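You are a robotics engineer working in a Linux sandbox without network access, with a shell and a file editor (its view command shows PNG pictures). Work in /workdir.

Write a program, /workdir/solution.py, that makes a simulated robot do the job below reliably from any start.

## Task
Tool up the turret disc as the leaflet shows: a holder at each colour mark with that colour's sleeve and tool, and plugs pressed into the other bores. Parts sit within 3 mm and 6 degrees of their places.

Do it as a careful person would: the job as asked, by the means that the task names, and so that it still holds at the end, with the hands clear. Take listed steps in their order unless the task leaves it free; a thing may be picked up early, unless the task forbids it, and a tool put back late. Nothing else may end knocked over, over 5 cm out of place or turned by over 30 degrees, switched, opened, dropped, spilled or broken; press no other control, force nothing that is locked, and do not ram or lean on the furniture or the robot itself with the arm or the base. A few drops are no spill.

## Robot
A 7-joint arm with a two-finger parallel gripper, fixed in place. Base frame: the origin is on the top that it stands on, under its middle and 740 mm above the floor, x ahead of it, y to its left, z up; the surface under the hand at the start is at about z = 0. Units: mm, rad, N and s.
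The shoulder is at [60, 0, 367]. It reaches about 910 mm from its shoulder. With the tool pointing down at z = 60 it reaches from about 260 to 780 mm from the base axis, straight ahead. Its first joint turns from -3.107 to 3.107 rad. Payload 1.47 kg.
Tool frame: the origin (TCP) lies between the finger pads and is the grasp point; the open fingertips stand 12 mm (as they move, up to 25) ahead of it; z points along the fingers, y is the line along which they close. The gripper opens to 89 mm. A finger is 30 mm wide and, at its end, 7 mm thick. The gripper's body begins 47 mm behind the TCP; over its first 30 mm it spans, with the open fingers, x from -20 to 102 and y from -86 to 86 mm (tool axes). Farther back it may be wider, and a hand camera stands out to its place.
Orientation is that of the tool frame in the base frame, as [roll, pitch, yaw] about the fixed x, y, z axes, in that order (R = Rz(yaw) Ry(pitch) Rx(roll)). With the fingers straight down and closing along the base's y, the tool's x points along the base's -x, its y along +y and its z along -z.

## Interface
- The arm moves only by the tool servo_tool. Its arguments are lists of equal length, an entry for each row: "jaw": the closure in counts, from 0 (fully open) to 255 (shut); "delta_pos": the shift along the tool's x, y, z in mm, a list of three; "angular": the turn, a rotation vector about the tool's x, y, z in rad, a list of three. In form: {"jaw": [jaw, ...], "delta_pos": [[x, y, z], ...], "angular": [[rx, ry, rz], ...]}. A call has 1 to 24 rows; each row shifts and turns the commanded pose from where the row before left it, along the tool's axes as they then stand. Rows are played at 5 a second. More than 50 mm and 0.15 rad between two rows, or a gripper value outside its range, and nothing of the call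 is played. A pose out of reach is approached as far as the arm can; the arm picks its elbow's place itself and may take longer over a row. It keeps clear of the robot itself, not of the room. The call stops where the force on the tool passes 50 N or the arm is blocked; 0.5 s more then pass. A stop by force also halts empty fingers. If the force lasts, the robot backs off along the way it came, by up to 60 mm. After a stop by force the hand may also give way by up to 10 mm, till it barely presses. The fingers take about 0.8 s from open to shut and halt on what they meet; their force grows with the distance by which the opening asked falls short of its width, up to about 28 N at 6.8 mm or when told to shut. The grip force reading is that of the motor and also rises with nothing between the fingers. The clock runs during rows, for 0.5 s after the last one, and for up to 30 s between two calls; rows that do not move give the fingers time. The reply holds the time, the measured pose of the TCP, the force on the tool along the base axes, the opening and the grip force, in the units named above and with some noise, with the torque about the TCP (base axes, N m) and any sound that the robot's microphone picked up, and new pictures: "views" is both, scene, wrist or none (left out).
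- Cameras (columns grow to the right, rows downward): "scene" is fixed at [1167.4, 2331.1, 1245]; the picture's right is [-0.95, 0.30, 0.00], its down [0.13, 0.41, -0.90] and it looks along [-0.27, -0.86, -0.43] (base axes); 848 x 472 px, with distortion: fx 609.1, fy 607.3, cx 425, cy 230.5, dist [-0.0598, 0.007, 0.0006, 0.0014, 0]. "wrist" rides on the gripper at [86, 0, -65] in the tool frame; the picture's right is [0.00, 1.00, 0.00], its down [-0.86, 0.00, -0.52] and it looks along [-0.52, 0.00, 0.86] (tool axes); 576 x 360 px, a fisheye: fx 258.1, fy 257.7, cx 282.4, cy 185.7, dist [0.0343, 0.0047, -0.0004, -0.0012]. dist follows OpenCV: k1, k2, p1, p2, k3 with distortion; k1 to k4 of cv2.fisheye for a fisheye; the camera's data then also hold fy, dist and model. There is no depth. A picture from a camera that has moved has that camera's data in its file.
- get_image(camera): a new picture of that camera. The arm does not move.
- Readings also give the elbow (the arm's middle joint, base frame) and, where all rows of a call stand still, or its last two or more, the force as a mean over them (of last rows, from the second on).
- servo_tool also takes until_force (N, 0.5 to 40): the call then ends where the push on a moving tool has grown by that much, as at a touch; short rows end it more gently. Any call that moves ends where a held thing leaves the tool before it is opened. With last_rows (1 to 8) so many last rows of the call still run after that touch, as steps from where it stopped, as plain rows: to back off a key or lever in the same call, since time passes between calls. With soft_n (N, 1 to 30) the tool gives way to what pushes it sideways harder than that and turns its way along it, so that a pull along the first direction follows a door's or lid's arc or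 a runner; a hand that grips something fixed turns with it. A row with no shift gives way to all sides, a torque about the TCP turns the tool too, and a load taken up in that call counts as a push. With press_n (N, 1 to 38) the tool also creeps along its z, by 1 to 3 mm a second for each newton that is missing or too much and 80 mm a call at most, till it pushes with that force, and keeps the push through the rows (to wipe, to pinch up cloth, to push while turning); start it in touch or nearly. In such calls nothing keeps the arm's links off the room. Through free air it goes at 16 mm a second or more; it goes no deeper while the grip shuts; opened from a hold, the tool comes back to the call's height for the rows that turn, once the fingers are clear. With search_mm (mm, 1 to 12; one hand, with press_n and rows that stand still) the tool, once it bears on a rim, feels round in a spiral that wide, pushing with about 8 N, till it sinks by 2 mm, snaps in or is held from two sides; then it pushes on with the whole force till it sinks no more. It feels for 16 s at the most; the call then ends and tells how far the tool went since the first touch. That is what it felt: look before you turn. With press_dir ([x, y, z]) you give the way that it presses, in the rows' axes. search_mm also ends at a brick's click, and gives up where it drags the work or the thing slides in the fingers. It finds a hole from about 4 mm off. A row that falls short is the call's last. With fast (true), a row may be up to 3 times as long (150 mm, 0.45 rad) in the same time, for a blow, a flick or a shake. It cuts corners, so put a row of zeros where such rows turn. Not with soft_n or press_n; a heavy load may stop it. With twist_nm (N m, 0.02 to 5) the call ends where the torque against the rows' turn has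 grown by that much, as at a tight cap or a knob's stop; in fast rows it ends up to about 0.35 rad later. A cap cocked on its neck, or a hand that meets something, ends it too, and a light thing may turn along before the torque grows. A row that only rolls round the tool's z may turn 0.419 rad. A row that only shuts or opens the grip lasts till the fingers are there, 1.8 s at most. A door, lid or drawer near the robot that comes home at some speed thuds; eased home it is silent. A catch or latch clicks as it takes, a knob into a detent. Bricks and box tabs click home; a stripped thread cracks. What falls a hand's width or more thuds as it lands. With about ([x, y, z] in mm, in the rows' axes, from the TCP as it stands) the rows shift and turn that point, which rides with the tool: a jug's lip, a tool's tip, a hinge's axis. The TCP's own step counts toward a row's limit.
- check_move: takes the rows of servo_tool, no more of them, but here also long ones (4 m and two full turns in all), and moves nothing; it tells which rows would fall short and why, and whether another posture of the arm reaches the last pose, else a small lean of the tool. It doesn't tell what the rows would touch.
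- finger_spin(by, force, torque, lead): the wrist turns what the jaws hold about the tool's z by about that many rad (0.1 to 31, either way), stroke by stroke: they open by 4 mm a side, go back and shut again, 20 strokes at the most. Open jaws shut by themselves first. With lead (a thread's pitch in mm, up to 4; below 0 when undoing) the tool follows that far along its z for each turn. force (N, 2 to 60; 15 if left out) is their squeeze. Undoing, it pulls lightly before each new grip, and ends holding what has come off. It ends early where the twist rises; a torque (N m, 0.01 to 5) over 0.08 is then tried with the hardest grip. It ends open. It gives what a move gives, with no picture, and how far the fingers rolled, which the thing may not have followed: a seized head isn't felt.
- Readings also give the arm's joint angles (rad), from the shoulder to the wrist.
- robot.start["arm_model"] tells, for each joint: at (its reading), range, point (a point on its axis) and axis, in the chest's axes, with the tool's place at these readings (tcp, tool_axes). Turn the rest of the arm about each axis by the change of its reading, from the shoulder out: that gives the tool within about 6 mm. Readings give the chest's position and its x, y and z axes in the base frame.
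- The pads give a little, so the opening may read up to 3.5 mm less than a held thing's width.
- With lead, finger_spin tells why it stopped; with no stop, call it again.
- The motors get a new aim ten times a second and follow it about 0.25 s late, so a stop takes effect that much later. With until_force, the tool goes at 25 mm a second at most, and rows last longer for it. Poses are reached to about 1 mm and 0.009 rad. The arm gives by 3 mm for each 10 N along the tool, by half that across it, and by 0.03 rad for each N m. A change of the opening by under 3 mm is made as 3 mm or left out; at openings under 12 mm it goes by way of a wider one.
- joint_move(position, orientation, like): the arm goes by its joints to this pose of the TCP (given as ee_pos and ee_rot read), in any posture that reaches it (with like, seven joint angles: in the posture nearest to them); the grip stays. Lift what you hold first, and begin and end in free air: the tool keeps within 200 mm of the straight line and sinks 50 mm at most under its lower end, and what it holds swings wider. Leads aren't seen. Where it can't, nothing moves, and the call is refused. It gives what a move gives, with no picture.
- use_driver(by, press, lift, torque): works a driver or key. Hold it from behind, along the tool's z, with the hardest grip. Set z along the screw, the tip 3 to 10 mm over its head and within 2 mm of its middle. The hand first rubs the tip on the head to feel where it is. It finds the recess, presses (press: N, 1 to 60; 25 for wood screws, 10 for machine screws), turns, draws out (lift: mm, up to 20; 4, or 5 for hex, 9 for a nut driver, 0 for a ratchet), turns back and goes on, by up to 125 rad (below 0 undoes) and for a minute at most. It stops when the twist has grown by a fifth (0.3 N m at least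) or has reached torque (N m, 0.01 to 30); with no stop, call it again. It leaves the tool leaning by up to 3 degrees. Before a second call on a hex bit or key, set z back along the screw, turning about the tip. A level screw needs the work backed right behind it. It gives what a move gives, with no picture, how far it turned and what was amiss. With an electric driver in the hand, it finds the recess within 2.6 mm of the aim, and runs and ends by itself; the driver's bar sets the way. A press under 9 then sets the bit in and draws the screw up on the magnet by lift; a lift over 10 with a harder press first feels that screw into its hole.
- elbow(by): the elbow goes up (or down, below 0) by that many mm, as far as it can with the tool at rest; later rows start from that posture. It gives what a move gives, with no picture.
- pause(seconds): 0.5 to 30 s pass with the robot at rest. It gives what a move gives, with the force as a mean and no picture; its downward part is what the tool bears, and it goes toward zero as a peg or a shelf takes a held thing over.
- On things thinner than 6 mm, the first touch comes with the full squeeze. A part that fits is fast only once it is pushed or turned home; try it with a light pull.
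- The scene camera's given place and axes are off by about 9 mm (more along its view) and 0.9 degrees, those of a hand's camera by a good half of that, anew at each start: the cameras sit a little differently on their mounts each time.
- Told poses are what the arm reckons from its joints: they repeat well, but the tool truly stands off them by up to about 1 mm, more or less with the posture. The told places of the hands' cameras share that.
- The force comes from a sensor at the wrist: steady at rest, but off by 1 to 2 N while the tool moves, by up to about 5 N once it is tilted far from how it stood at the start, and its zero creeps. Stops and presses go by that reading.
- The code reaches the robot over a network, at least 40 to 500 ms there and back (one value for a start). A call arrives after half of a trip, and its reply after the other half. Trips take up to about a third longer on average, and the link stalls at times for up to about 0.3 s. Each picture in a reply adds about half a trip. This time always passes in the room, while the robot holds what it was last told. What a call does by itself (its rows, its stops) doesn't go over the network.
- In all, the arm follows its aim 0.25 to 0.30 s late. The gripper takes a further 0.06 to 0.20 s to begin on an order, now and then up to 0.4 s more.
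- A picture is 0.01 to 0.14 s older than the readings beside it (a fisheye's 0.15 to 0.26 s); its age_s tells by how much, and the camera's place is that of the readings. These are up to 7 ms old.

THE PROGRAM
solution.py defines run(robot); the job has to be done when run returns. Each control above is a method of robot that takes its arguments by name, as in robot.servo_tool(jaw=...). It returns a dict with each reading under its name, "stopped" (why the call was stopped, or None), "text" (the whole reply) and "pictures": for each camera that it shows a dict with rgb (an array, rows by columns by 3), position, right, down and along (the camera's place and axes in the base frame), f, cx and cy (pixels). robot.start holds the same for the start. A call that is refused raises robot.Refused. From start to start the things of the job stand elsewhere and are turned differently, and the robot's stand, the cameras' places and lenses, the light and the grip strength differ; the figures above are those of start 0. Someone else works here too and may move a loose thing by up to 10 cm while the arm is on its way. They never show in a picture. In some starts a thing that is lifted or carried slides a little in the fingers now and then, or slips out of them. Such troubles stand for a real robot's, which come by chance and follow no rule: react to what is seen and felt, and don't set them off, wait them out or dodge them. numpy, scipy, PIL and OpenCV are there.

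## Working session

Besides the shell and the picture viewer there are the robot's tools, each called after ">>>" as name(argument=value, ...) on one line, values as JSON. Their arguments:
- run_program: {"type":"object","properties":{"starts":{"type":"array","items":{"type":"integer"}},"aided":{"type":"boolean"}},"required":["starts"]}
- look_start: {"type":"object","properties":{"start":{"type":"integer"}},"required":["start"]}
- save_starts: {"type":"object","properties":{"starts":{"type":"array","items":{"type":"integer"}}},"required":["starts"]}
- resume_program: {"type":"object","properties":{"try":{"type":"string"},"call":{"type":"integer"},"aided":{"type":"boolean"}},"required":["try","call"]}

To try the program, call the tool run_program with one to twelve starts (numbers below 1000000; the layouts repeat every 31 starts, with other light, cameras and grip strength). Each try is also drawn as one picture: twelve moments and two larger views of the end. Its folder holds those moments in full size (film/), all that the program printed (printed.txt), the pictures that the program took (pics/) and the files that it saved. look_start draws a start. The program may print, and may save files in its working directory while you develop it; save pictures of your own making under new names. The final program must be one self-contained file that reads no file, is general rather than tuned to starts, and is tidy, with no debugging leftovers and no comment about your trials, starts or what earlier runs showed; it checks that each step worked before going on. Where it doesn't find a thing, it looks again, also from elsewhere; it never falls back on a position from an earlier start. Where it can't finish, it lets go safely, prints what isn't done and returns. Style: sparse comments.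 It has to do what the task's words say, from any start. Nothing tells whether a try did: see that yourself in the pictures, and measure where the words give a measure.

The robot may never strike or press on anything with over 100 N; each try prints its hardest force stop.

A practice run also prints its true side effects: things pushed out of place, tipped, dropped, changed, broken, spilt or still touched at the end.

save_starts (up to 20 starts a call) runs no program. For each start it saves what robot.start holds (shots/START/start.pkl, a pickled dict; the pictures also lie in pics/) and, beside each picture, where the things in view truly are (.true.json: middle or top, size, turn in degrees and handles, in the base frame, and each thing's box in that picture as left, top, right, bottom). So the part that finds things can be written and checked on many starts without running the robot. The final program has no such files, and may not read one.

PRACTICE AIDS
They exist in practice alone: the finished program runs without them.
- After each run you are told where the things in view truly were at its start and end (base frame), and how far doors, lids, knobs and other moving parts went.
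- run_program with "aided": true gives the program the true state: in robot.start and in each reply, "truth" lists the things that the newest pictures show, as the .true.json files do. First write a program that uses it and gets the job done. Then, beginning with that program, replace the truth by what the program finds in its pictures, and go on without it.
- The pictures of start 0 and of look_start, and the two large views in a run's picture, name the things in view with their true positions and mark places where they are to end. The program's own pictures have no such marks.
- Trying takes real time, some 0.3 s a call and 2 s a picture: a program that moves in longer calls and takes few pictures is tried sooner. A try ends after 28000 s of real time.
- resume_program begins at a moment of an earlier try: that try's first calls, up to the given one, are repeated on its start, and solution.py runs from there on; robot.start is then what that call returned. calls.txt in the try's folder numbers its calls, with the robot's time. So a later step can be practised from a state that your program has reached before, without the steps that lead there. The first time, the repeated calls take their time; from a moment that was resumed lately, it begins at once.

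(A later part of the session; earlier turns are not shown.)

```bash
cd /workdir; cat src/a_model.py src/b_plan.py
```

```text
"""Tools up the turret disc in the leaflet's order: plugs, holders, sleeves, tools."""
from collections import Counter
from dataclasses import dataclass, field, replace
from functools import lru_cache
from itertools import product

import cv2
import numpy as np
from scipy.ndimage import gaussian_filter1d
from scipy.optimize import least_squares
from scipy.sparse.csgraph import dijkstra
from scipy.spatial.transform import Rotation

UP = np.array([0.0, 0.0, 1.0])
BACK_OFF = 52.0


class Trouble(Exception):
    pass


class NoWay(Trouble):
    """The arm can't get somewhere, but nothing has been disturbed."""


# ---------------------------------------------------------------- geometry

def unit(v):
    v = np.asarray(v, float)
    return v / np.maximum(np.linalg.norm(v, axis=-1, keepdims=True), 1e-9)


def heading(angle):
    angle = np.asarray(angle, float)
    return np.stack([np.cos(angle), np.sin(angle), np.zeros_like(angle)], -1)


def wrap(angle):
    return (angle + np.pi) % (2 * np.pi) - np.pi


def turn(vector):
    return Rotation.from_rotvec(vector).as_matrix()


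def turn_of(matrix):
    return Rotation.from_matrix(matrix).as_rotvec()


def angle_between(a, b):
    return np.arccos(np.clip(np.dot(a, b), -1, 1))


def frame_about(axis):
    x = unit(np.cross(UP, axis)) if abs(axis[2]) < 0.9 else unit(np.cross([0, 1, 0], axis))
    return np.column_stack([x, np.cross(axis, x), axis])


def hand_down(yaw, lean=0.0):
    x = heading(yaw)
    return np.column_stack([x, np.cross(-UP, x), -UP]) @ turn([0, lean, 0])


class Solid:
    """A box, or a cylinder about its third axis."""

    def __init__(self, centre, axes, half, round_=False, margin=0.0):
        self.centre, self.axes = np.asarray(centre, float), np.asarray(axes, float)
        self.half, self.round, self.margin = np.asarray(half, float), round_, margin
        self.extent = np.abs(self.axes) @ self.half + margin

    def distance(self, points):
        q = (points - self.centre) @ self.axes
        if self.round:
            d = np.stack([np.hypot(q[..., 0], q[..., 1]) - self.half[0], np.abs(q[..., 2]) - self.half[2]])
        else:
            d = np.moveaxis(np.abs(q) - self.half, -1, 0)
        return np.sqrt((np.maximum(d, 0) ** 2).sum(0)) + np.minimum(d.max(0), 0) - self.margin

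    def hides(self, points, eye, inset=1.5):
        o, half = (eye - self.centre) @ self.axes, self.half - inset
        d = (points - eye) @ self.axes + 1e-9
        t0, t1 = (-half - o) / d, (half - o) / d
        near, far = np.minimum(t0, t1).max(-1), np.maximum(t0, t1).min(-1)
        if self.round:
            a, b = (d[..., :2] ** 2).sum(-1), d[..., :2] @ o[:2]
            root = np.sqrt(np.maximum(b * b - a * (o[:2] @ o[:2] - half[0] ** 2), 0))
            near, far = np.maximum(near, (-b - root) / a), np.minimum(far, (-b + root) / a)
        return np.maximum(near, 0) < np.minimum(far, 1)


def block(x, y, yaw, half_x, half_y, z0, z1, margin=0.0):
    return Solid([x, y, (z0 + z1) / 2], turn(yaw * UP), [half_x, half_y, (z1 - z0) / 2], margin=margin)


def rod(foot, axis, s0, s1, radius, margin=0.0):
    centre = np.asarray(foot, float) + axis * (s0 + s1) / 2
    return Solid(centre, frame_about(axis), [radius, radius, (s1 - s0) / 2], True, margin)


def clearance(points, solids, cap=30.0, radius=0.0):
    """Least distance, up to cap, from each set of points (n, m, 3) to the solids."""
    flat = points.reshape(-1, 3)
    columns = np.ascontiguousarray(flat.T)
    low, high = columns.min(1), columns.max(1)
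    radius = np.broadcast_to(radius, points.shape[:2]).ravel()
    reach = cap + radius.max()
    best = np.full(len(flat), cap, float)
    for solid in solids:
        lo, hi = solid.centre - solid.extent - reach, solid.centre + solid.extent + reach
        if (hi < low).any() or (lo > high).any():
            continue
        near = np.flatnonzero((columns[2] < hi[2]) & (columns[0] > lo[0]) & (columns[0] < hi[0])
                              & (columns[1] > lo[1]) & (columns[1] < hi[1]))
        best[near] = np.minimum(best[near], solid.distance(flat[near]) - radius[near])
    return best.reshape(points.shape[:2]).min(1)


# ---------------------------------------------------------------- parts and fixtures

@dataclass(frozen=True)
class Kind:
    name: str
    group: str
    colour: str
    sections: tuple     # (from, to, radius) along the axis, starting at the foot
    painted: tuple      # the stretch that bears the colour
    grip: tuple = field(compare=False)      # the stretch that the pads may hold
    bore: float
    mouth_z: float
    seat_z: float

    @property
    def length(self):
        return self.sections[-1][1]

    @property
    def radius(self):
        return self.sections[-1][2]

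    @property
    def girth(self):
        return 2 * max(r for s0, _, r in self.sections if s0 < self.grip[1])

    @property
    def middle(self):
        return sum(self.painted) / 2


def sleeve_kind(colour, bore):
    return Kind(colour + ' sleeve', 'sleeve', colour, ((0, 28, 10), (28, 38, 14)), (28, 38), (28, 38), bore, 102, 74)


def tool_kind(name, colour, length, radius, mouth_z):
    band = mouth_z - 68 + 2 * (colour == 'white')
    return Kind(name, 'tool', colour, ((0, length, radius),), (band, band + 16), (46, length - 5), 0, mouth_z, 72)


PLUG = Kind('blanking plug', 'plug', 'yellow', ((0, 12, 10), (12, 24, 14)), (0, 24), (12, 24), 0, 66, 54)
HOLDER = Kind('tool holder', 'holder', 'black', ((0, 36, 10), (36, 72, 22)), (36, 72), (38, 70), 11, 66, 30)
SLEEVES = (sleeve_kind('blue', 8.7), sleeve_kind('green', 6.7), sleeve_kind('red', 5.7))
TOOLS = (tool_kind('core drill', 'white', 110, 10, 102), tool_kind('twist drill', 'blue', 125, 8, 112),
         tool_kind('reamer', 'green', 120, 6, 112), tool_kind('spot drill', 'red', 89, 5, 112))

DISC_TOP, DISC_FLAT, BORE_CIRCLE, MARK_CIRCLE = 66.0, 103.5, 74.0, 42.7
RACK_TOP, RACK_FLOOR = 26.0, 6.0
HOLDER_RACK, TOOL_RACK = (80.0, 75.0), (110.0, 70.0)
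TOOL_HOLES = {'core drill': (82.5, 35), 'twist drill': (27.5, 35), 'reamer': (-27.5, 35), 'spot drill': (-82.5, 35)}
LEAFLET_HALF, LEAFLET_HEIGHT, LEAFLET_SLOPE = 211.5, 305.0, np.radians(60.3)


@dataclass(eq=False)
class Part:
    kind: Kind
    foot: np.ndarray
    axis: np.ndarray = field(default_factory=UP.copy)
    score: float = 0.0

    def at(self, s):
        return self.foot + s * self.axis

    @property
    def head(self):
        return self.at(self.kind.middle)

    @property
    def top(self):
        return self.at(self.kind.painted[1]) if self.upright else self.head + 0.7 * self.kind.radius * UP

    @property
    def upright(self):
        return self.axis[2] > 0.96

    def moved(self, shift, rotation):
        return Part(self.kind, rotation @ self.foot + shift, rotation @ self.axis, self.score)

    def solids(self, margin=0.0):
        return [rod(self.foot, self.axis, *section, margin) for section in self.kind.sections]

    def points(self):
        ring = heading(np.arange(12) * np.pi / 6) @ frame_about(self.axis).T
        return np.concatenate([self.at(s) + r * ring for s0, s1, r in self.kind.sections
                               for s in np.linspace(s0, s1, int((s1 - s0) / 9) + 2)])


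def solids_of(parts, *without):
    return [solid for part in parts if part not in without for solid in part.solids(0.5)]


def in_tool(part, position, rotation):
    return part.moved(-position @ rotation, rotation.T)


def disc_solids(x, y, yaw):
    side = DISC_FLAT * np.tan(np.pi / 8)
    body = [block(x, y, yaw + k * np.pi / 4, DISC_FLAT, side, 0, DISC_TOP) for k in range(4)]
    bolts = [rod([x, y, 0] + turn(yaw * UP) @ [a, b, 0], UP, 0, 16, 7) for a in (-27.5, 27.5) for b in (-115, 115)]
    return body + [block(x, y, yaw, 40, 125.5, 0, 10)] + bolts


def rack_solids(x, y, yaw, half):
    tabs = block(x, y, yaw, half[0] + 20, 11, 0, 4)
    bolts = [rod([x, y, 0] + side * (half[0] + 10) * heading(yaw), UP, 0, 8, 5) for side in (-1, 1)]
    return [block(x, y, yaw, *half, 0, RACK_TOP), tabs] + bolts


def leaflet_axes(yaw):
    """Across the face, up its slope, and out of it; yaw points from the lower edge to the back."""
    slope = heading(yaw) * np.cos(LEAFLET_SLOPE) + UP * np.sin(LEAFLET_SLOPE)
    across = heading(yaw - np.pi / 2)
    return np.column_stack([across, slope, np.cross(across, slope)])


def leaflet_solids(x, y, yaw):
    axes, edge = leaflet_axes(yaw), np.array([x, y, 0])
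    face = Solid(edge + axes @ [0, LEAFLET_HEIGHT / 2, -3], axes, [LEAFLET_HALF, LEAFLET_HEIGHT / 2, 3], margin=4)
    props = [block(*(edge + heading(yaw) * (front + 195) / 2)[:2], yaw, (195 - front) / 2, 160, 0, top, 4)
             for front, top in ((5, 3), (60, 100), (115, 195))]
    return [face] + props


BENCH = block(0, 0, 0, 3000, 3000, -100, 0)
STAND = [block(0, 43, 0, 135.5, 171, 75, 100, 3), rod([0, 0, 0], UP, 0, 80, 122), rod([-105, 165, 0], UP, 100, 900, 35)]
COLUMN = [rod([60, 0, 0], UP, 100, 420, 61, 3), block(0, 0, 0, 45, 25, 100, 150)]


# ---------------------------------------------------------------- hand and arm

def tip_reach(width):
    return np.sqrt(55 ** 2 - (width / 2 - 9) ** 2) - 29.9


FINGER_PIECES = 12


def hand_pieces(width):
    """The hand as pieces of two four-cornered ends each, in the tool frame."""
    def slab(x0, x1, y0, y1, z):
        return [(x0, y0, z), (x1, y0, z), (x1, y1, z), (x0, y1, z)]

    def link(a, b, half_x, half):
        side = unit([a[1] - b[1], b[0] - a[0]]) * half
        return [[(x, *(np.array(end) + s * side)) for x, s in ((-half_x, -1), (half_x, -1), (half_x, 1), (-half_x, 1))]
                for end in (a, b)]

    d, t = width / 2, tip_reach(width)
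    swing = 0.701 - np.arcsin((d - 9) / 55)
    elbow = (35 + 47 * np.cos(swing) - 18 * np.sin(swing), -91 + 47 * np.sin(swing) + 18 * np.cos(swing))
    finger = [[slab(-15, 15, d, d + 7, t), slab(-15, 15, d, d + 7, t - 42)],
              [slab(-11, 11, d + 7, d + 15, t - 10), slab(-11, 11, d + 7, d + 15, t - 42)],
              [slab(-14, 14, d + 4, d + 19, t - 41), slab(-14, 14, d + 4, d + 19, t - 54)],
              link((d + 11, t - 48), (20, -76), 14, 6), link((d + 13, t - 46), elbow, 6, 7), link(elbow, (35, -91), 6, 7)]
    camera = ((91, -100), (109, -87.5), (96, -67), (77, -80))
    bracket = ((34, -129), (88, -96), (82, -86), (30, -119))
    body = [[slab(-24, 24, -40, 40, -47), slab(-37, 37, -25, 25, -148)],
            [slab(-20, 20, -54, 54, -47), slab(-27, 27, -49, 49, -148)],
            [slab(-57, -28, -16, 16, -84), slab(-57, -28, -16, 16, -122)],
            [[(x, y, z) for x, z in camera] for y in (-12.5, 12.5)],
            [[(x, y, z) for x, z in bracket] for y in (-5, 5)]]
    finger = np.array(finger, float)
    return np.concatenate([finger, finger * [1, -1, 1], np.array(body, float)])


def surface_points(piece, spacing):
    near, far = piece
    faces = [near, far] + [[near[k], near[k - 1], far[k - 1], far[k]] for k in range(4)]
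    points = []
    for a, b, c, d in faces:
        u = np.linspace(0, 1, int(np.linalg.norm(b - a) / spacing) + 2)[:, None, None]
        v = np.linspace(0, 1, int(np.linalg.norm(d - a) / spacing) + 2)[None, :, None]
        points.append(((a * (1 - u) + b * u) * (1 - v) + (d * (1 - u) + c * u) * v).reshape(-1, 3))
    return np.unique(np.concatenate(points).round(2), axis=0)


@lru_cache(None)
def hand_points(width, spacing):
    return np.concatenate([surface_points(piece, spacing) for piece in hand_pieces(width)])


def placed(points, positions, rotations):
    return points @ np.swapaxes(rotations, -1, -2) + positions[..., None, :]


class Kinematics:
    def __init__(self, start):
        model, chest = start['arm_model'], np.array(start['chest position'])
        self.zero = np.array(model['at'])
        self.low, self.high = np.array(model['range']).T
        self.points, self.axes = np.array(model['point']) + chest, unit(model['axis'])
        self.tcp = np.array(model['tcp']) + chest
        self.tool = Rotation.from_matrix(np.array(model['tool_axes']).T).as_matrix()
        self.cross = np.cross(np.eye(3), self.axes[:, None])
        self.slack = np.array([0.3, 0.3, 0.4, 0.2, 0.4, 0.4, 0.6])

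    def forward(self, q):
        R, shift, points, axes = np.tile(np.eye(3), (len(q), 1, 1)), 0.0, [], []
        for k, K in enumerate(self.cross):
            points.append(R @ self.points[k] + shift)
            axes.append(R @ self.axes[k])
            a = (q[:, k] - self.zero[k])[:, None, None]
            R = R @ (np.eye(3) + np.sin(a) * K + (1 - np.cos(a)) * (K @ K))
            shift = points[-1] - R @ self.points[k]
        return R @ self.tcp + shift, R @ self.tool, np.stack(points, 1), np.stack(axes, 1)

    def inverse(self, position, rotation, q, steps=40, relax=0.1):
        """Joint angles near q for the poses; relax draws them off the limits and the elbow upward."""
        q = np.array(q, float)
        for step in range(steps):
            tcp, R, points, axes = self.forward(q)
            error = np.hstack([(position - tcp) / 300, turn_of(rotation @ np.swapaxes(R, 1, 2))])
            Jt = np.concatenate([np.cross(axes, tcp[:, None] - points) / 300, axes], 2)
            J = np.swapaxes(Jt, 1, 2)
            Jt = Jt * np.clip(np.minimum(q - self.low, self.high - q) / 0.3 - 0.13, 0.003, 1)[..., None]
            drift = np.maximum(self.low + self.slack - q, 0) - np.maximum(q - self.high + self.slack, 0)
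            drift = (3 * drift - q * [0, 0, 1, 0, 0, 0, 0]) * (relax if step < steps - 8 else 0)
            rest = error[..., None] - J @ drift[..., None]
            move = (Jt @ np.linalg.solve(J @ Jt + 2e-5 * np.eye(6), rest))[..., 0] + drift
            move *= np.minimum(1, 0.4 / (np.abs(move).max(1, keepdims=True) + 1e-9))
            q = np.clip(q + move, self.low + 0.04, self.high - 0.04)
        return q, np.linalg.norm(error, axis=1) < 0.002

    def seeds(self, position, rotation):
        """First guesses, (n, k, 7): the plain posture, elbow to either side, wrist turned over."""
        bearing = np.arctan2(position[:, 1], position[:, 0] - self.points[0, 0])
        shapes = np.array([[0, 0, 0, 2.2, 0, 1.0, 0], [0.9, -0.6, -0.9, 2.5, -0.6, 1.0, 0], [-0.9, -0.6, 0.9, 2.5, 0.6, 1.0, 0],
                           [0.3, -0.3, -0.3, 2.7, 2.6, -0.5, 0], [-0.3, -0.3, 0.3, 2.7, -2.6, -0.5, 0]])
        q = np.tile(shapes, (len(position), 1, 1))
        q[..., 0] = np.clip(q[..., 0] + bearing[:, None], self.low[0], self.high[0])
        R = self.forward(q.reshape(-1, 7))[1].reshape(len(q), -1, 3, 3)
        relative = np.swapaxes(R, 2, 3) @ rotation[:, None]
        q[..., 6] = np.arctan2(relative[..., 1, 0] - relative[..., 0, 1], relative[..., 0, 0] + relative[..., 1, 1])
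        return q

    def strain(self, q):
        near_limit = np.maximum(1 - np.minimum(q - self.low, self.high - q) / self.slack, 0)
        slump = np.maximum(q[:, 1] + 0.4 * q[:, 3] - 2.1, 0)
        return 0.6 * np.abs(q[:, 2]) + 0.7 * np.abs(q[:, 4]) + 0.1 * q[:, 6] ** 2 + 2 * near_limit.sum(1) + 10 * slump
< truncated lines 358-360 >
... the hand, and their radii."""
        tcp, R, points, axes = self.forward(q)
        elbow, wrist, side = points[:, 3], points[:, 5], axes[:, 5]
        bend = wrist - 250 * axes[:, 4]
        centres = [elbow + 45 * axes[:, 3], elbow - 45 * axes[:, 3], bend, (2 * bend + wrist) / 3, (bend + 2 * wrist) / 3,
                   wrist, wrist + 20 * side, wrist - 50 * side, points[:, 6], tcp - 215 * R[..., 2], tcp - 175 * R[..., 2]]
        return np.stack(centres, 1), np.array([68, 68, 60, 55, 55, 50, 48, 48, 48, 45, 48.0])

    def own_room(self, q):
        """The gap between the wrist and the arm's own shoulder and column."""
        points, axes = self.forward(q)[2:]
        wrist = [points[:, 5] + s * axes[:, 5] - t * axes[:, 4] for s, t in ((-52, 0), (-23, 0), (6, 0), (-14, 40))]
        trunk = [points[:, 1] + s * axes[:, 1] - t * UP for s, t in ((0, 0), (35, 0), (70, 0), (100, 0), (0, 110), (0, 150))]
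        return np.linalg.norm(np.array(wrist)[:, None] - np.array(trunk), axis=3).min((0, 1)) - 126


# ---------------------------------------------------------------- planning

@dataclass
class Grasp:
    held: Part          # in the tool frame
    cost: float


@dataclass
class Reach:
    """A pose of the hand at a part, with its posture, its opening and its straight ways out."""
    position: np.ndarray
    rotation: np.ndarray
    joints: np.ndarray
    width: float
    lift: float
    out: np.ndarray
    away: np.ndarray
    cost: float


def pad_overlap(held):
    kind = held.kind
    s = np.arange(kind.grip[0] + 0.25, kind.grip[1], 0.5)
    x, _, z = held.at(s[:, None]).T
    tip = tip_reach(kind.girth)
    return 0.5 * np.count_nonzero((np.abs(x) < 14) & (z < tip - 1) & (z > tip - 38))


def shortfall(held):
    """How far short of its seat a held part is when the fingers come down on the mouth."""
    kind = held.kind
    corners = np.array([[x, 0, tip_reach(kind.girth)] for x in (-15, 15)])
    return max(0.0, kind.mouth_z - kind.seat_z + 1.0 - ((corners - held.foot) @ held.axis).min())


@lru_cache(None)
def grasps_for(kind, by_shank=False):
    """Grasps, the best first. Those by the shank only serve to shift a part."""
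    if by_shank:
        kind = replace(kind, grip=kind.sections[0][:2])
    tip, (g0, g1) = tip_reach(kind.girth), kind.grip
    wanted = min(g1 - g0 - 3, 22)
    if kind.group == 'tool':
        places = (12, 27, 42) if by_shank else (g1 - 14, max(g0 + 12, 0.55 * kind.length))
        spots = [(s, depth) for s in places for depth in (3.5, 12)]
    else:
        spots = [((g0 + g1) / 2, depth) for depth in ((7, 14) if kind.group == 'holder' else (3.5, 7))]
    leans = np.radians([0, 4, 8, 12, 17, 23, 30, 37, 45, 53, 62, 75, 90, 110, 135])
    grasps = []
    for lean in np.concatenate([leans, -leans[1:]]):
        axis = np.array([np.sin(lean), 0, -np.cos(lean)])
        for s, depth in spots:
            for x in (0, 6, -6, 10, -10):
                held = Part(kind, np.array([x, 0, tip - depth]) - s * axis, axis)
                overlap, points = pad_overlap(held), held.points()
                if overlap < 0.55 * wanted or points[np.abs(points[:, 0]) < 32, 2].min(initial=0) < -42:
                    continue
                cost = (x / 7) ** 2 + 4 * max(0, 1 - overlap / wanted)
                if not by_shank:
                    seen_end_on = 0.45 < lean < 1.2
                    grasps.append(Grasp(held, cost + 3.5 * abs(lean) + 0.12 * shortfall(held) + seen_end_on))
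                elif clearance(hand_points(kind.girth, 5)[None], held.solids()[1:])[0] > 1.5:
                    grasps.append(Grasp(held, cost + 3.5 * abs(held.axis[2]) + 12))
    return sorted(grasps, key=lambda g: g.cost)


def hand_poses(held, part, rolls):
    """The poses of the hand that put a held part where part is, rolled about its axis."""
    x = unit(np.cross([0, 1, 0], held.axis))
    inner = np.column_stack([x, np.cross(held.axis, x), held.axis])
    R = frame_about(part.axis) @ turn(np.outer(rolls, UP)) @ inner.T
    return part.foot - R @ held.foot, R


def nearest_pose(held, part, rotation):
    """The pose of the hand, turned least from rotation, that puts a held part where part is."""
    axis = rotation @ held.axis
    R = turn(unit(np.cross(axis, part.axis)) * angle_between(axis, part.axis)) @ rotation
    return part.head - R @ held.head, R


def crowding(room):
    return 12 * np.maximum(0, 1 - room / 9) ** 2 + 0.03 * np.maximum(0, 25 - room)


class Planner:
    def __init__(self, kinematics):
        self.kin, self.shunned = kinematics, np.zeros((0, 7))

    def shun(self, *postures):
        self.shunned = np.vstack([self.shunned, *postures])

    def arm_room(self, q, solids):
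        centres, radii = self.kin.balls(q)
        own = np.minimum(clearance(centres[:, 8:], COLUMN, radius=radii[8:] - 10), self.kin.own_room(q))
        return np.minimum(clearance(centres, solids + STAND + [BENCH], radius=radii), own)

    def hand_room(self, positions, rotations, width, solids, held=None, spacing=6):
        points = hand_points(int(round(width)), spacing)
        if held is not None:
            points = np.concatenate([points, held.points()])
        return clearance(placed(points, positions, rotations), solids + STAND + COLUMN)

    def postures(self, positions, rotations, solids):
        """The easiest clear posture for each pose and its cost, which is infinite where there is none."""
        seeds = self.kin.seeds(positions, rotations)
        n, k = seeds.shape[:2]
        q, ok = self.kin.inverse(positions.repeat(k, 0), rotations.repeat(k, 0), seeds.reshape(-1, 7))
        room = self.arm_room(q, solids)
        failures = (np.abs(q[:, None] - self.shunned).max(2) < 0.4).sum(1)
        cost = np.where(ok & (room > 3), self.kin.strain(q) + 0.5 * crowding(room) + 3 * failures, np.inf).reshape(n, k)
        return q.reshape(n, k, 7)[np.arange(n), cost.argmin(1)], cost.min(1)

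    def clearest(self, position, rotation, ways, width, solids, held=None, left=None):
        """The clearest of some straight ways, which are in order of preference, and the room along it."""
        steps = np.array([5, 11, 20, 30, 41, BACK_OFF])[:, None]
        R = np.tile(rotation, (len(steps), 1, 1))
        best = (-np.inf, UP, 0)
        for way in ways:
            room = self.hand_room(position + steps * way, R, width, solids, held).min()
            if left is not None:
                gaps = self.hand_room(position + steps * way, R, width, left.solids())
                room = min(room, 3 * gaps.min(), gaps[-1])
            if room - 2 * (1 - way[2]) > best[0]:
                best = (room - 2 * (1 - way[2]), way, room)
            if room > 9:
                break
        return best[1:]

    def ways_out(self, position, rotation, width, solids, held, lift):
        """The way of the empty hand, the way on with the lifted part, and the least room."""
        side, shut = unit(np.cross(rotation[:, 1], UP)), held.kind.girth
        above = np.cross(side, rotation[:, 1])
        back = np.arctan2(-rotation[:, 2] @ side, -rotation[:, 2] @ above)
        slants = dict.fromkeys(np.round([0, 0.5 * back, back, 1.6 * back, 0.2, -0.2, 0.45, -0.45], 1))
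        ways = [np.cos(a) * above + np.sin(a) * side for a in slants]
        out, empty = self.clearest(position, rotation, ways, width, solids, left=held.moved(position, rotation))
        rise = np.linspace(0, lift, 5)[:, None] * UP
        rising = self.hand_room(position + rise, np.tile(rotation, (5, 1, 1)), shut, solids).min()
        if min(empty, rising) <= 1:
            return out, UP, 0
        ways = [UP] + [np.cos(a) * UP + np.sin(a) * heading(k * np.pi / 6) for a in (0.4, 1.0) for k in range(12)]
        away, loaded = self.clearest(position + lift * UP, rotation, ways, shut, solids, held)
        return out, away, min(empty, rising, loaded + 2)

    def reach(self, held, part, solids, lift, budget=np.inf, support=()):
        """The best way to have the hand at a part, or None. It may come very near the supporting solids."""
        positions, R = hand_poses(held, part, np.radians(np.arange(0, 360, 5 if abs(part.axis[2]) > 0.96 else 10)))
        keep = (R[:, 2, 2] < 0.15) & (np.abs(R[:, 2, 1]) < 0.66)
        widths = held.kind.girth + np.array([7, 14])
        for spacing in (16, 5):
            positions, R = positions[keep], R[keep]
            if not len(R):
                return None
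            low = clearance(placed(hand_points(int(widths[0]), 16), positions, R), [BENCH, *support])
            room = self.hand_room(positions, R, widths[0], solids, spacing=spacing)
            room = np.minimum(room, np.where(low > 0.7, 3 * low + 6, 0))
            keep = (room > 1) & (crowding(room) < budget)
        positions, R, room = positions[keep], R[keep], room[keep]
        if not len(R):
            return None
        joints, strain = self.postures(positions, R, solids)
        slope, best = np.abs(R[:, 2, 1]), None
        strain += 6 * slope
        for k in np.argsort(strain + crowding(room))[:8]:
            if strain[k] + crowding(room[k]) >= budget:
                break
            width = widths[int(room[k] > 11 + 25 * slope[k])]
            out, away, free = self.ways_out(positions[k], R[k], width, solids, held, lift)
            cost = strain[k] + crowding(min(free, room[k]))
            if free > 1 and cost < budget:
                ends = positions[k] + [lift * UP, lift * UP + BACK_OFF * away, BACK_OFF * out]
                q, ok = self.kin.inverse(ends, R[k], np.tile(joints[k], (3, 1)), 20, 0)
                cost += 0.5 * crowding(self.arm_room(q, solids).min())
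                if ok.all() and cost < budget:
                    best, budget = Reach(positions[k], R[k], joints[k], width, lift, out, away, cost), cost
        return best

    def stroke(self, part, spot, shove, solids):
        """The best pose from which the shut fingertips can push a spot of a part by shove, or None."""
        way, points, hand = unit(shove), part.points(), hand_points(0, 8)
        rear = ((spot - points) @ way)[np.abs((points - spot) @ np.cross(UP, way)) < 24].max()
        path = np.concatenate([np.linspace(0, 1, 8)[:, None] * shove, [z * UP + end for z in (25, BACK_OFF) for end in (0, shove)]])
        poses = []
        for quarter, skew, lean, height in product(range(4), (0, -0.3, 0.3), (0, -0.25, 0.25, -0.5, 0.5), (3, 7, 11.5)):
            R = hand_down(np.arctan2(way[1], way[0]) + quarter * np.pi / 2 + skew, lean)
            tips = (hand - tip_reach(0) * UP) @ R.T
            rise = (height - tips[:, 2].min()) * UP
            front = ((tips + rise)[tips[:, 2] + rise[2] < points[:, 2].max() - spot[2] + 3] @ way).max(initial=0)
            position = spot + rise - tip_reach(0) * R[:, 2] - (rear + front + 6) * way
            if height < 0.85 * part.kind.radius:
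                room = self.hand_room(position + path, np.tile(R, (len(path), 1, 1)), 0, solids, spacing=8).min()
                if room > 2.5:
                    poses.append((position, R, crowding(room) + 3 * abs(skew) + 3 * abs(lean) + 0.1 * height - quarter % 2))
        if not poses:
            return None
        positions, R, cost = (np.array(column) for column in zip(*poses))
        joints, strain = self.postures(positions, R, solids)
        for step in path[[7, -2, -1]]:
            q, ok = self.kin.inverse(positions + step, R, joints, 20, 0)
            cost += np.where(ok, 0.5 * crowding(self.arm_room(q, solids)), np.inf)
        k = np.argmin(cost + strain)
        return Reach(positions[k], R[k], joints[k], 0, 0, UP, UP, cost[k] + strain[k]) if cost[k] + strain[k] < 20 else None

    def room_at(self, q, width, held, solids):
        positions, R = self.kin.forward(q)[:2]
        return np.minimum(self.hand_room(positions, R, width, solids + [BENCH], held, 16), self.arm_room(q, solids) + 12)

    def stopovers(self, q):
        position, R = (a[0] for a in self.kin.forward(q[None])[:2])
        base = self.kin.points[0] * [1, 1, 0]
        outward, radius = unit((position - base) * [1, 1, 0]), np.hypot(*(position - base)[:2])
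        inward = np.clip(radius, 330, 520) - radius
        spots = np.array([position + rise * UP + share * inward * outward
                          for rise in (45, 110, 200, 300) for share in (0, 0.4, 1)])
        lifted, ok = self.kin.inverse(spots, R, np.tile(q, (len(spots), 1)), 25, 0)
        plain = [[np.arctan2(outward[1], outward[0]), shoulder, 0, 2.0, 0, 1.14 - shoulder, roll]
                 for shoulder in (-0.15, -0.5) for roll in (0, q[6])]
        return [*lifted[ok], *np.clip(plain, self.kin.low + 0.05, self.kin.high - 0.05)]

    def route(self, start, goal, width, held, solids):
        """Postures that lead from start to goal on straight joint paths. Near its ends a route may have less room."""
        def is_clear(a, b):
            q = np.linspace(a, b, int(np.abs(b - a).max() / 0.025) + 2)
            places = self.kin.forward(q)[0]
            gaps = places[:, None] - end_places
            needed = np.minimum((end_room - 1.5 + 0.08 * np.linalg.norm(gaps, axis=2)).min(1), margin)
            floor = np.minimum((end_places[:, 2] - 15 + np.hypot(gaps[..., 0], gaps[..., 1])).min(1), cruise)
            return (margin < 20 or (places[:, 2] > floor).all()) and (self.room_at(q, width, held, solids) >= needed).all()

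        nodes, cruise = np.array([start, goal]), 125 + (0 if held is None else max(held.foot[2], 0))
        end_places, end_room = self.kin.forward(nodes)[0], self.room_at(nodes, width, held, solids)
        scatter = np.random.default_rng(0).normal(0, 0.3, (3, 60, 7))
        for attempt, margin in enumerate((20, 20, 12, 8, 5)):
            if attempt == 1:
                nodes = np.array([start, goal] + self.stopovers(start) + self.stopovers(goal))
            elif attempt:
                more = np.clip(np.resize(nodes, (60, 7)) + scatter[attempt - 2], self.kin.low + 0.05, self.kin.high - 0.05)
                nodes = np.concatenate([nodes, more[self.room_at(more, width, held, solids) > margin]])
            path = shortest_path(nodes, is_clear)
            if path:
                return nodes[path[1:]]
        raise NoWay('there is no clear way for the arm')


def shortest_path(nodes, is_clear):
    """From the first posture to the second, testing only the links that would be used."""
    cost = np.abs((nodes[:, None] - nodes) * [1.5, 2, 1, 1.5, 0.7, 0.7, 0.4]).sum(2) + 0.3
    passed = set()
    for _ in range(600):
        before = dijkstra(cost, indices=0, return_predecessors=True)[1]
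        if before[1] < 0:
            break
        path = [1]
        while path[0]:
            path.insert(0, before[path[0]])
        for i, j in zip(path, path[1:]):
            if (i, j) not in passed and not is_clear(nodes[i], nodes[j]):
                cost[i, j] = cost[j, i] = np.inf
                break
            passed.add((i, j))
        else:
            return path
    return None
```

```bash
cd /workdir; cat src/c_arm.py src/d_see.py
```

```text
# ---------------------------------------------------------------- moving

class Arm:
    def __init__(self, robot):
        self.robot, self.jaw = robot, 0
        self.kin = Kinematics(robot.start)
        self.note(robot.start)

    def note(self, reply):
        self.reply, self.stopped, self.width = reply, reply.get('stopped'), reply['width']
        self.position, self.joints = np.array(reply['ee_pos'], float), np.array(reply['joint angles'], float)
        self.rotation = Rotation.from_euler('xyz', reply['ee_rot']).as_matrix()
        self.force = np.array(reply.get('mean force') or reply['contact_force'], float)

    def rows_to(self, position, rotation, step):
        twist = turn_of(self.rotation.T @ rotation)
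        n = int(max(np.linalg.norm(position - self.position) / step, np.linalg.norm(twist) / 0.12)) + 1
        n = min(n, 24)
        frames = self.rotation @ turn(np.outer(np.arange(n) / n, twist))
        shifts = (position - self.position) / n @ frames
        return dict(jaw=[self.jaw] * n, delta_pos=shifts.tolist(), angular=[(twist / n).tolist()] * n)

    def slide(self, position, rotation=None, step=20, **options):
        rows = self.rows_to(position, self.rotation if rotation is None else rotation, step)
        self.note(self.robot.servo_tool(**rows, views='none', **options))

    def settle(self, position, rotation):
        for _ in range(3):
            self.slide(position, rotation, 8, until_force=12)
            if self.stopped or np.linalg.norm(position - self.position) < 0.5:
                return

    def stand(self, rows=2, views='none', **options):
        still = [[0, 0, 0]] * rows
        self.note(self.robot.servo_tool(jaw=[self.jaw] * rows, delta_pos=still, angular=still, views=views, **options))

    def press(self, force, rows, direction=-UP, **options):
        self.stand(rows, press_n=force, press_dir=(direction @ self.rotation).tolist(), **options)

    def open_to(self, width):
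        self.jaw = int(np.clip(round((88.8 - width) / 0.348), 0, 255))
        self.stand(3)

    def jump(self, joints):
        """A joint move; tells whether it was taken."""
        position, rotation = (a[0] for a in self.kin.forward(joints[None])[:2])
        angles = Rotation.from_matrix(rotation).as_euler('xyz')
        try:
            self.note(self.robot.joint_move(position=position.tolist(), orientation=angles.tolist(), like=joints.tolist()))
        except self.robot.Refused:
            return False
        return True

    def swing(self, goal):
        """Follows the straight joint path, and tells whether the arm has kept to it."""
        start, done = self.joints, 0.0
        stride = 1 / (int(np.abs((goal - start) * [1, 1, 1, 1, 1, 1, 0.5]).max() / 0.8) + 1)
        while done < 0.999:
            ends = dict.fromkeys(np.minimum(done + stride * np.array([1, 0.7, 1.4, 0.45, 2, 0.25, 3]), 1))
            end = next((end for end in ends if self.jump(start + end * (goal - start))), None)
            done = min(done + 0.25 * stride, 1) if end is None else end
            joints = start + done * (goal - start)
            position, rotation = (a[0] for a in self.kin.forward(joints[None])[:2])
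            if end is None:
                self.slide(position, rotation)
            self.expect_at(position, 8)
            if np.abs(self.joints - joints).max() > 0.45:
                return False
        return True

    def expect_at(self, position, tolerance):
        if np.linalg.norm(position - self.position) > tolerance:
            raise Trouble('the hand met something on its way') if self.stopped else NoWay('the arm fell short')


# ---------------------------------------------------------------- pictures

def ramp(value, zero, one):
    return np.clip((value - zero) / (one - zero), 0, 1)


class Camera:
    """What the pictures of the hand's camera share: the error of its mount and its colour cast."""

    def __init__(self):
        self.mount, self.gain = np.zeros(6), np.ones(3, np.float32)

    def balance(self, views):
        """Scales the colours so that the wooden top has a standard shade."""
        rgb = np.concatenate([view.smoothed()[:240:3, 90:490:3].reshape(-1, 3) for view in views])
        red, blue = np.log(rgb[:, 0] / rgb[:, 1]), np.log(rgb[:, 2] / rgb[:, 1])
        wood = (red > 0.02) & (red < 0.36) & (red - blue > 0.24) & (red - blue < 0.75) & (rgb[:, 1] > 25)
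        if wood.sum() > 500:
            self.gain = (np.exp([0.17, 0, -0.3]) / np.median(rgb[wood], 0)).astype(np.float32)
        for view in views:
            view.maps.clear()


class View:
    def __init__(self, camera, picture, position, rotation, width):
        self.camera, self.lens, self.maps = camera, picture, {}
        self.position, self.rotation, self.width = position, rotation, width
        self.told = np.array([picture['right'], picture['down'], picture['along']], float)

    @property
    def eye(self):
        return self.lens['position'] + self.camera.mount[:3] @ self.told

    def project(self, points):
        q = (points - self.eye) @ self.told.T @ turn(self.camera.mount[3:])
        r = np.hypot(q[..., 0], q[..., 1]) + 1e-9
        t = np.arctan2(r, q[..., 2])
        bent = np.where(t < 1.4, t * np.polyval([*self.lens['dist'][3::-1], 1], t * t), 4) / r
        return q[..., :2] * bent[..., None] * [self.lens['f'], self.lens['fy']] + [self.lens['cx'], self.lens['cy']]

    def smoothed(self):
        return cv2.GaussianBlur(self.lens['rgb'].astype(np.float32), (0, 0), 0.6) + 2

    def map(self, name):
        if name not in self.maps:
            if name == 'image':
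                self.maps[name] = self.smoothed() * self.camera.gain
            else:
                shares = self.open_field() if name == 'open' else likeness(self.map('image'), name)
                self.maps[name] = np.round(255 * shares).astype(np.uint8)
        return self.maps[name]

    def open_field(self):
        rows, columns = np.indices(self.lens['rgb'].shape[:2])
        inside = (np.hypot(columns - self.lens['cx'], rows - self.lens['cy']) < 1.09 * self.lens['f']).astype(np.uint8)
        for piece in hand_pieces(self.width)[:FINGER_PIECES + 2]:
            uv = self.project(surface_points(piece, 12) @ self.rotation.T + self.position)
            cv2.fillConvexPoly(inside, cv2.convexHull(uv.round().astype(np.int32)), 0)
        return cv2.erode(inside, np.ones((7, 7), np.uint8), borderValue=0)

    def read(self, name, uv):
        flat = np.resize(uv.astype(np.float32), (uv.size // 2048 + 1, 1024, 2))
        values = cv2.remap(self.map(name), flat, None, cv2.INTER_LINEAR) / np.float32(1 if name == 'image' else 255)
        return values.reshape(-1, *values.shape[2:])[:uv.size // 2].reshape(uv.shape[:-1] + values.shape[2:])

    def sees(self, points, solids=(), inset=1.5):
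        seen = self.read('open', self.project(points)) > 0.5
        for solid in solids:
            seen[seen] = ~solid.hides(points[seen], self.eye, inset)
        return seen

    def edges(self, points, tangents, span):
        """For points on an outline: the likeliest edge across it, the direction across, and the edge's weight."""
        uv = self.project(points)
        along = unit(self.project(points + 0.2 * tangents) - uv)
        across = along[:, ::-1] * [1, -1]
        s = np.arange(-span - 1.5, span + 1.6, 0.5)
        line = uv[:, None] + s[:, None] * across[:, None]
        profile = np.mean([self.read('image', line + k * along[:, None]) for k in (-1, 0, 1)], 0)
        step = profile[:, 2:] - profile[:, :-2]
        slope = np.linalg.norm(step, axis=2) / np.sqrt(profile[:, 1:-1].mean(2) + 0.2)
        before, peak, after, s = slope[:, :-2], slope[:, 1:-1], slope[:, 2:], s[2:-2]
        merit = np.where((peak >= before) & (peak > after), np.sqrt(peak) * np.exp(-0.5 * (s / span) ** 2), 0)
        pick = np.arange(len(uv)), merit.argmax(1)
        offset = s[pick[1]] + 0.25 * (after - before)[pick] / np.maximum((2 * peak - before - after)[pick], 1e-6)
        weight = ramp(peak[pick], 0.035, 0.13) * (merit[pick] > 0)
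        return uv + np.clip(offset, -span, span)[:, None] * across, across, weight


def likeness(image, name):
    """How well each pixel has a named colour, from 0 to 1."""
    red, green, blue = np.moveaxis(np.log(cv2.GaussianBlur(image, (0, 0), 0.7) + 0.03), 2, 0)
    warm, light = red - blue, (red + green + blue) / 3
    if name == 'red':
        return ramp(red - np.maximum(green, blue), 0.36, 0.6) * ramp(red, -1.1, -0.7)
    if name == 'green':
        return ramp(green - np.maximum(red, blue), 0.06, 0.22) * ramp(green, -1.6, -1.2)
    if name == 'blue':
        return ramp(blue - np.maximum(red, green), 0.18, 0.4) * ramp(blue, -1.4, -1.0)
    if name == 'yellow':
        return ramp(green - blue, 0.48, 0.72) * ramp(red - green, 0.42, 0.3) * ramp(green, -1.0, -0.6)
    if name == 'wood':
        return ramp(np.abs(warm - 0.47), 0.22, 0.13) * ramp(np.abs(red - green - 0.17), 0.13, 0.07) * ramp(green, -1.4, -1)
    if name == 'pale':
        return ramp(np.abs(warm - 0.1), 0.22, 0.12) * ramp(light, -0.5, -0.2)
    if name == 'white':
        return ramp(np.abs(warm - 0.1), 0.25, 0.15) * ramp(light, -1.0, -0.6)
    return np.maximum(ramp(light, -0.8, -1.1), ramp(warm, 0.1, 0) * ramp(light, 0.1, -0.2)) * ramp(np.abs(red - green), 0.25, 0.15)


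def mean_likeness(views, name, points, solids=(), doubt=0.5):
    """The mean likeness at points over the views that see them, held back where those are few."""
    total, count = np.zeros(points.shape[:-1]), np.zeros(points.shape[:-1])
    for view in views:
        seen = view.sees(points, solids)
        total[seen] += view.read(name, view.project(points[seen]))
        count += seen
    return total / (count + doubt), count


def circle(centre, axis, radius, n=28):
    spokes = heading(np.arange(n) * 2 * np.pi / n) @ frame_about(axis).T
    return centre + radius * spokes, np.cross(axis, spokes)


def fit_edges(views, outline, put, guess, spread, spans):
    """Fits parameters so that outlines fall on edges in the views, and tells how well they do.

    outline(view, x) gives points and tangents in a model's frame, put(x, points) places those in the base frame.
    """
    x, spread = np.array(guess, float), np.maximum(spread, 1e-5)
    for span in spans:
        found = []
        for view in views:
            points, tangents = outline(view, x)
            if len(points):
                placed_points = put(x, points)
                found.append((view, points, *view.edges(placed_points, put(x, points + tangents) - placed_points, span)))
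        if not found:
            return x, 0.0

        def misfit(x):
            return np.concatenate([((view.project(put(x, points)) - uv) * across).sum(1)
                                   for view, points, uv, across, _ in found])

        weight, error = np.concatenate([entry[-1] for entry in found]), misfit(x)
        J = np.column_stack([(misfit(x + 0.01 * d) - error) / 0.01 if d.max() > 1e-5 else 0 * error for d in np.diag(spread)])
        move, prior = np.zeros(len(x)), (x - guess) / spread
        for scale in (span, 0.5 * span, 0.3 * span, 0.25 * span):
            w = weight / (1 + ((error + J @ move) / scale) ** 2) ** 2
            move = -np.linalg.solve(J.T @ (w[:, None] * J) + np.eye(len(x)), J.T @ (w * error) + prior)
        x += move * spread
    return x, float(np.sum(weight * np.exp(-0.5 * (misfit(x) / 0.8) ** 2)) / (len(weight) + 5))


# ---------------------------------------------------------------- the disc

@dataclass
class Disc:
    pose: np.ndarray    # x, y and the direction of bore 0
    marks: dict         # colour: number of its bore

    def spot(self, number, radius=BORE_CIRCLE, z=DISC_TOP):
        return np.array([*self.pose[:2], z]) + radius * heading(self.pose[2] - number * np.pi / 4)

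    def outline(self, bores=range(8)):
        """The rims of the bores and marks, in the disc's own frame."""
        own = Disc(np.zeros(3), self.marks)
        rims = [circle(own.spot(k), UP, 11.0) for k in bores]
        rims += [circle(own.spot(k, MARK_CIRCLE), UP, 7.5) for k in self.marks.values()]
        return [np.concatenate(part) for part in zip(*rims)]


def on_bench(pose, points):
    """Places points by a pose of x, y, yaw and, if given, rise."""
    return points @ turn(pose[2] * UP).T + [pose[0], pose[1], np.sum(pose[3:])]


def ground(centre, half, step, z=0.0):
    ticks = np.arange(-half, half + step / 2, step)
    x, y = np.meshgrid(centre[0] + ticks, centre[1] + ticks)
    return np.stack([x, y, np.full_like(x, z)], -1)


def shifted(image, steps):
    return cv2.warpAffine(image, np.float32([[1, 0, -steps[0]], [0, 1, -steps[1]]]), image.shape[::-1])


def find_disc(view, step=2.5):
    """Looks for a ring of eight dark bores with the four colour marks inside it."""
    def spots(image, radius):
        return cv2.GaussianBlur(image, (0, 0), 0.5 * radius / step) - cv2.GaussianBlur(image, (0, 0), 1.3 * radius / step)

    grid = ground(view.eye, 450, step, DISC_TOP)
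    uv, seen = view.project(grid), view.sees(grid)
    light = np.log(view.read('image', uv).mean(2) + 0.2)
    dark = np.clip(-4 * spots(light, 11), -1, 1) * seen
    paints = {name: 3 * spots(view.read(name, uv), 7.5) * seen for name in ('red', 'green', 'blue')}
    paints['white'] = 4 * spots(light, 7.5) * seen
    best = (0, None)
    for yaw in np.radians(np.arange(0, 45, 3)):
        angles = yaw - np.arange(8) * np.pi / 4
        spokes = heading(angles) / step
        marks = {name: np.array([shifted(paint, MARK_CIRCLE * a) for a in spokes]) for name, paint in paints.items()}
        score = np.mean([shifted(dark, BORE_CIRCLE * a) for a in spokes], 0).clip(0)
        score *= np.mean([mark.max(0).clip(0, 0.8) for mark in marks.values()], 0)
        at = np.unravel_index(score.argmax(), score.shape)
        numbers = {name: int(mark[:, at[0], at[1]].argmax()) for name, mark in marks.items()}
        if score[at] > best[0] and len(set(numbers.values())) == 4:
            first = numbers['red']
            best = (score[at], Disc(np.array([*grid[at][:2], angles[first]]), {c: (k - first) % 8 for c, k in numbers.items()}))
    return best


def disc_in_view(view, disc):
    """The disc's x, y, yaw and rise as one view shows them, and how well it fits."""
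    points, tangents = disc.outline()

    def outline(view, x):
        seen = view.sees(on_bench(x, points))
        return points[seen], tangents[seen]

    return fit_edges([view], outline, on_bench, np.r_[disc.pose, 0], np.array([4, 4, 0.05, 10]), (5, 4, 3, 2))


def sightings_in(views):
    """For each view that shows the disc: the view, a score, the disc and the pixels of some of its points."""
    sightings = []
    for view in views:
        score, disc = find_disc(view)
        if score > 0.4:
            pose, fit = disc_in_view(view, disc)
            if fit > 0.35:
                sightings.append((view, score, disc, view.project(on_bench(pose, disc.outline()[0][::14]))))
    return sightings


def calibrate(camera, sightings):
    """Finds the disc, and with it the true place of the camera on the hand."""
    if not sightings:
        raise Trouble('the disc is not to be seen')
    disc = max(sightings, key=lambda s: s[1])[2]
    sightings = [s for s in sightings if s[2].marks == disc.marks]
    points, tangents = disc.outline()
    spread = np.array([30, 30, 0.1, 5, 5, 7, 0.008, 0.008, 0.008])

    def put(x, points):
        camera.mount = x[3:]
        return on_bench(x[:3], points)

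    def outline(view, x):
        seen = view.sees(put(x, points))
        return points[seen], tangents[seen]

    def misfit(x):
        at = put(x, points[::14])
        return np.concatenate([(view.project(at) - uv).ravel() for view, _, _, uv in sightings] + [x[3:] / spread[3:]])

    rough = least_squares(misfit, np.r_[disc.pose, camera.mount], x_scale=spread, loss='soft_l1').x
    x, _ = fit_edges([s[0] for s in sightings], outline, put, rough, spread / 4, (3, 2, 2))
    camera.mount = x[3:]
    return Disc(x[:3], disc.marks)
```

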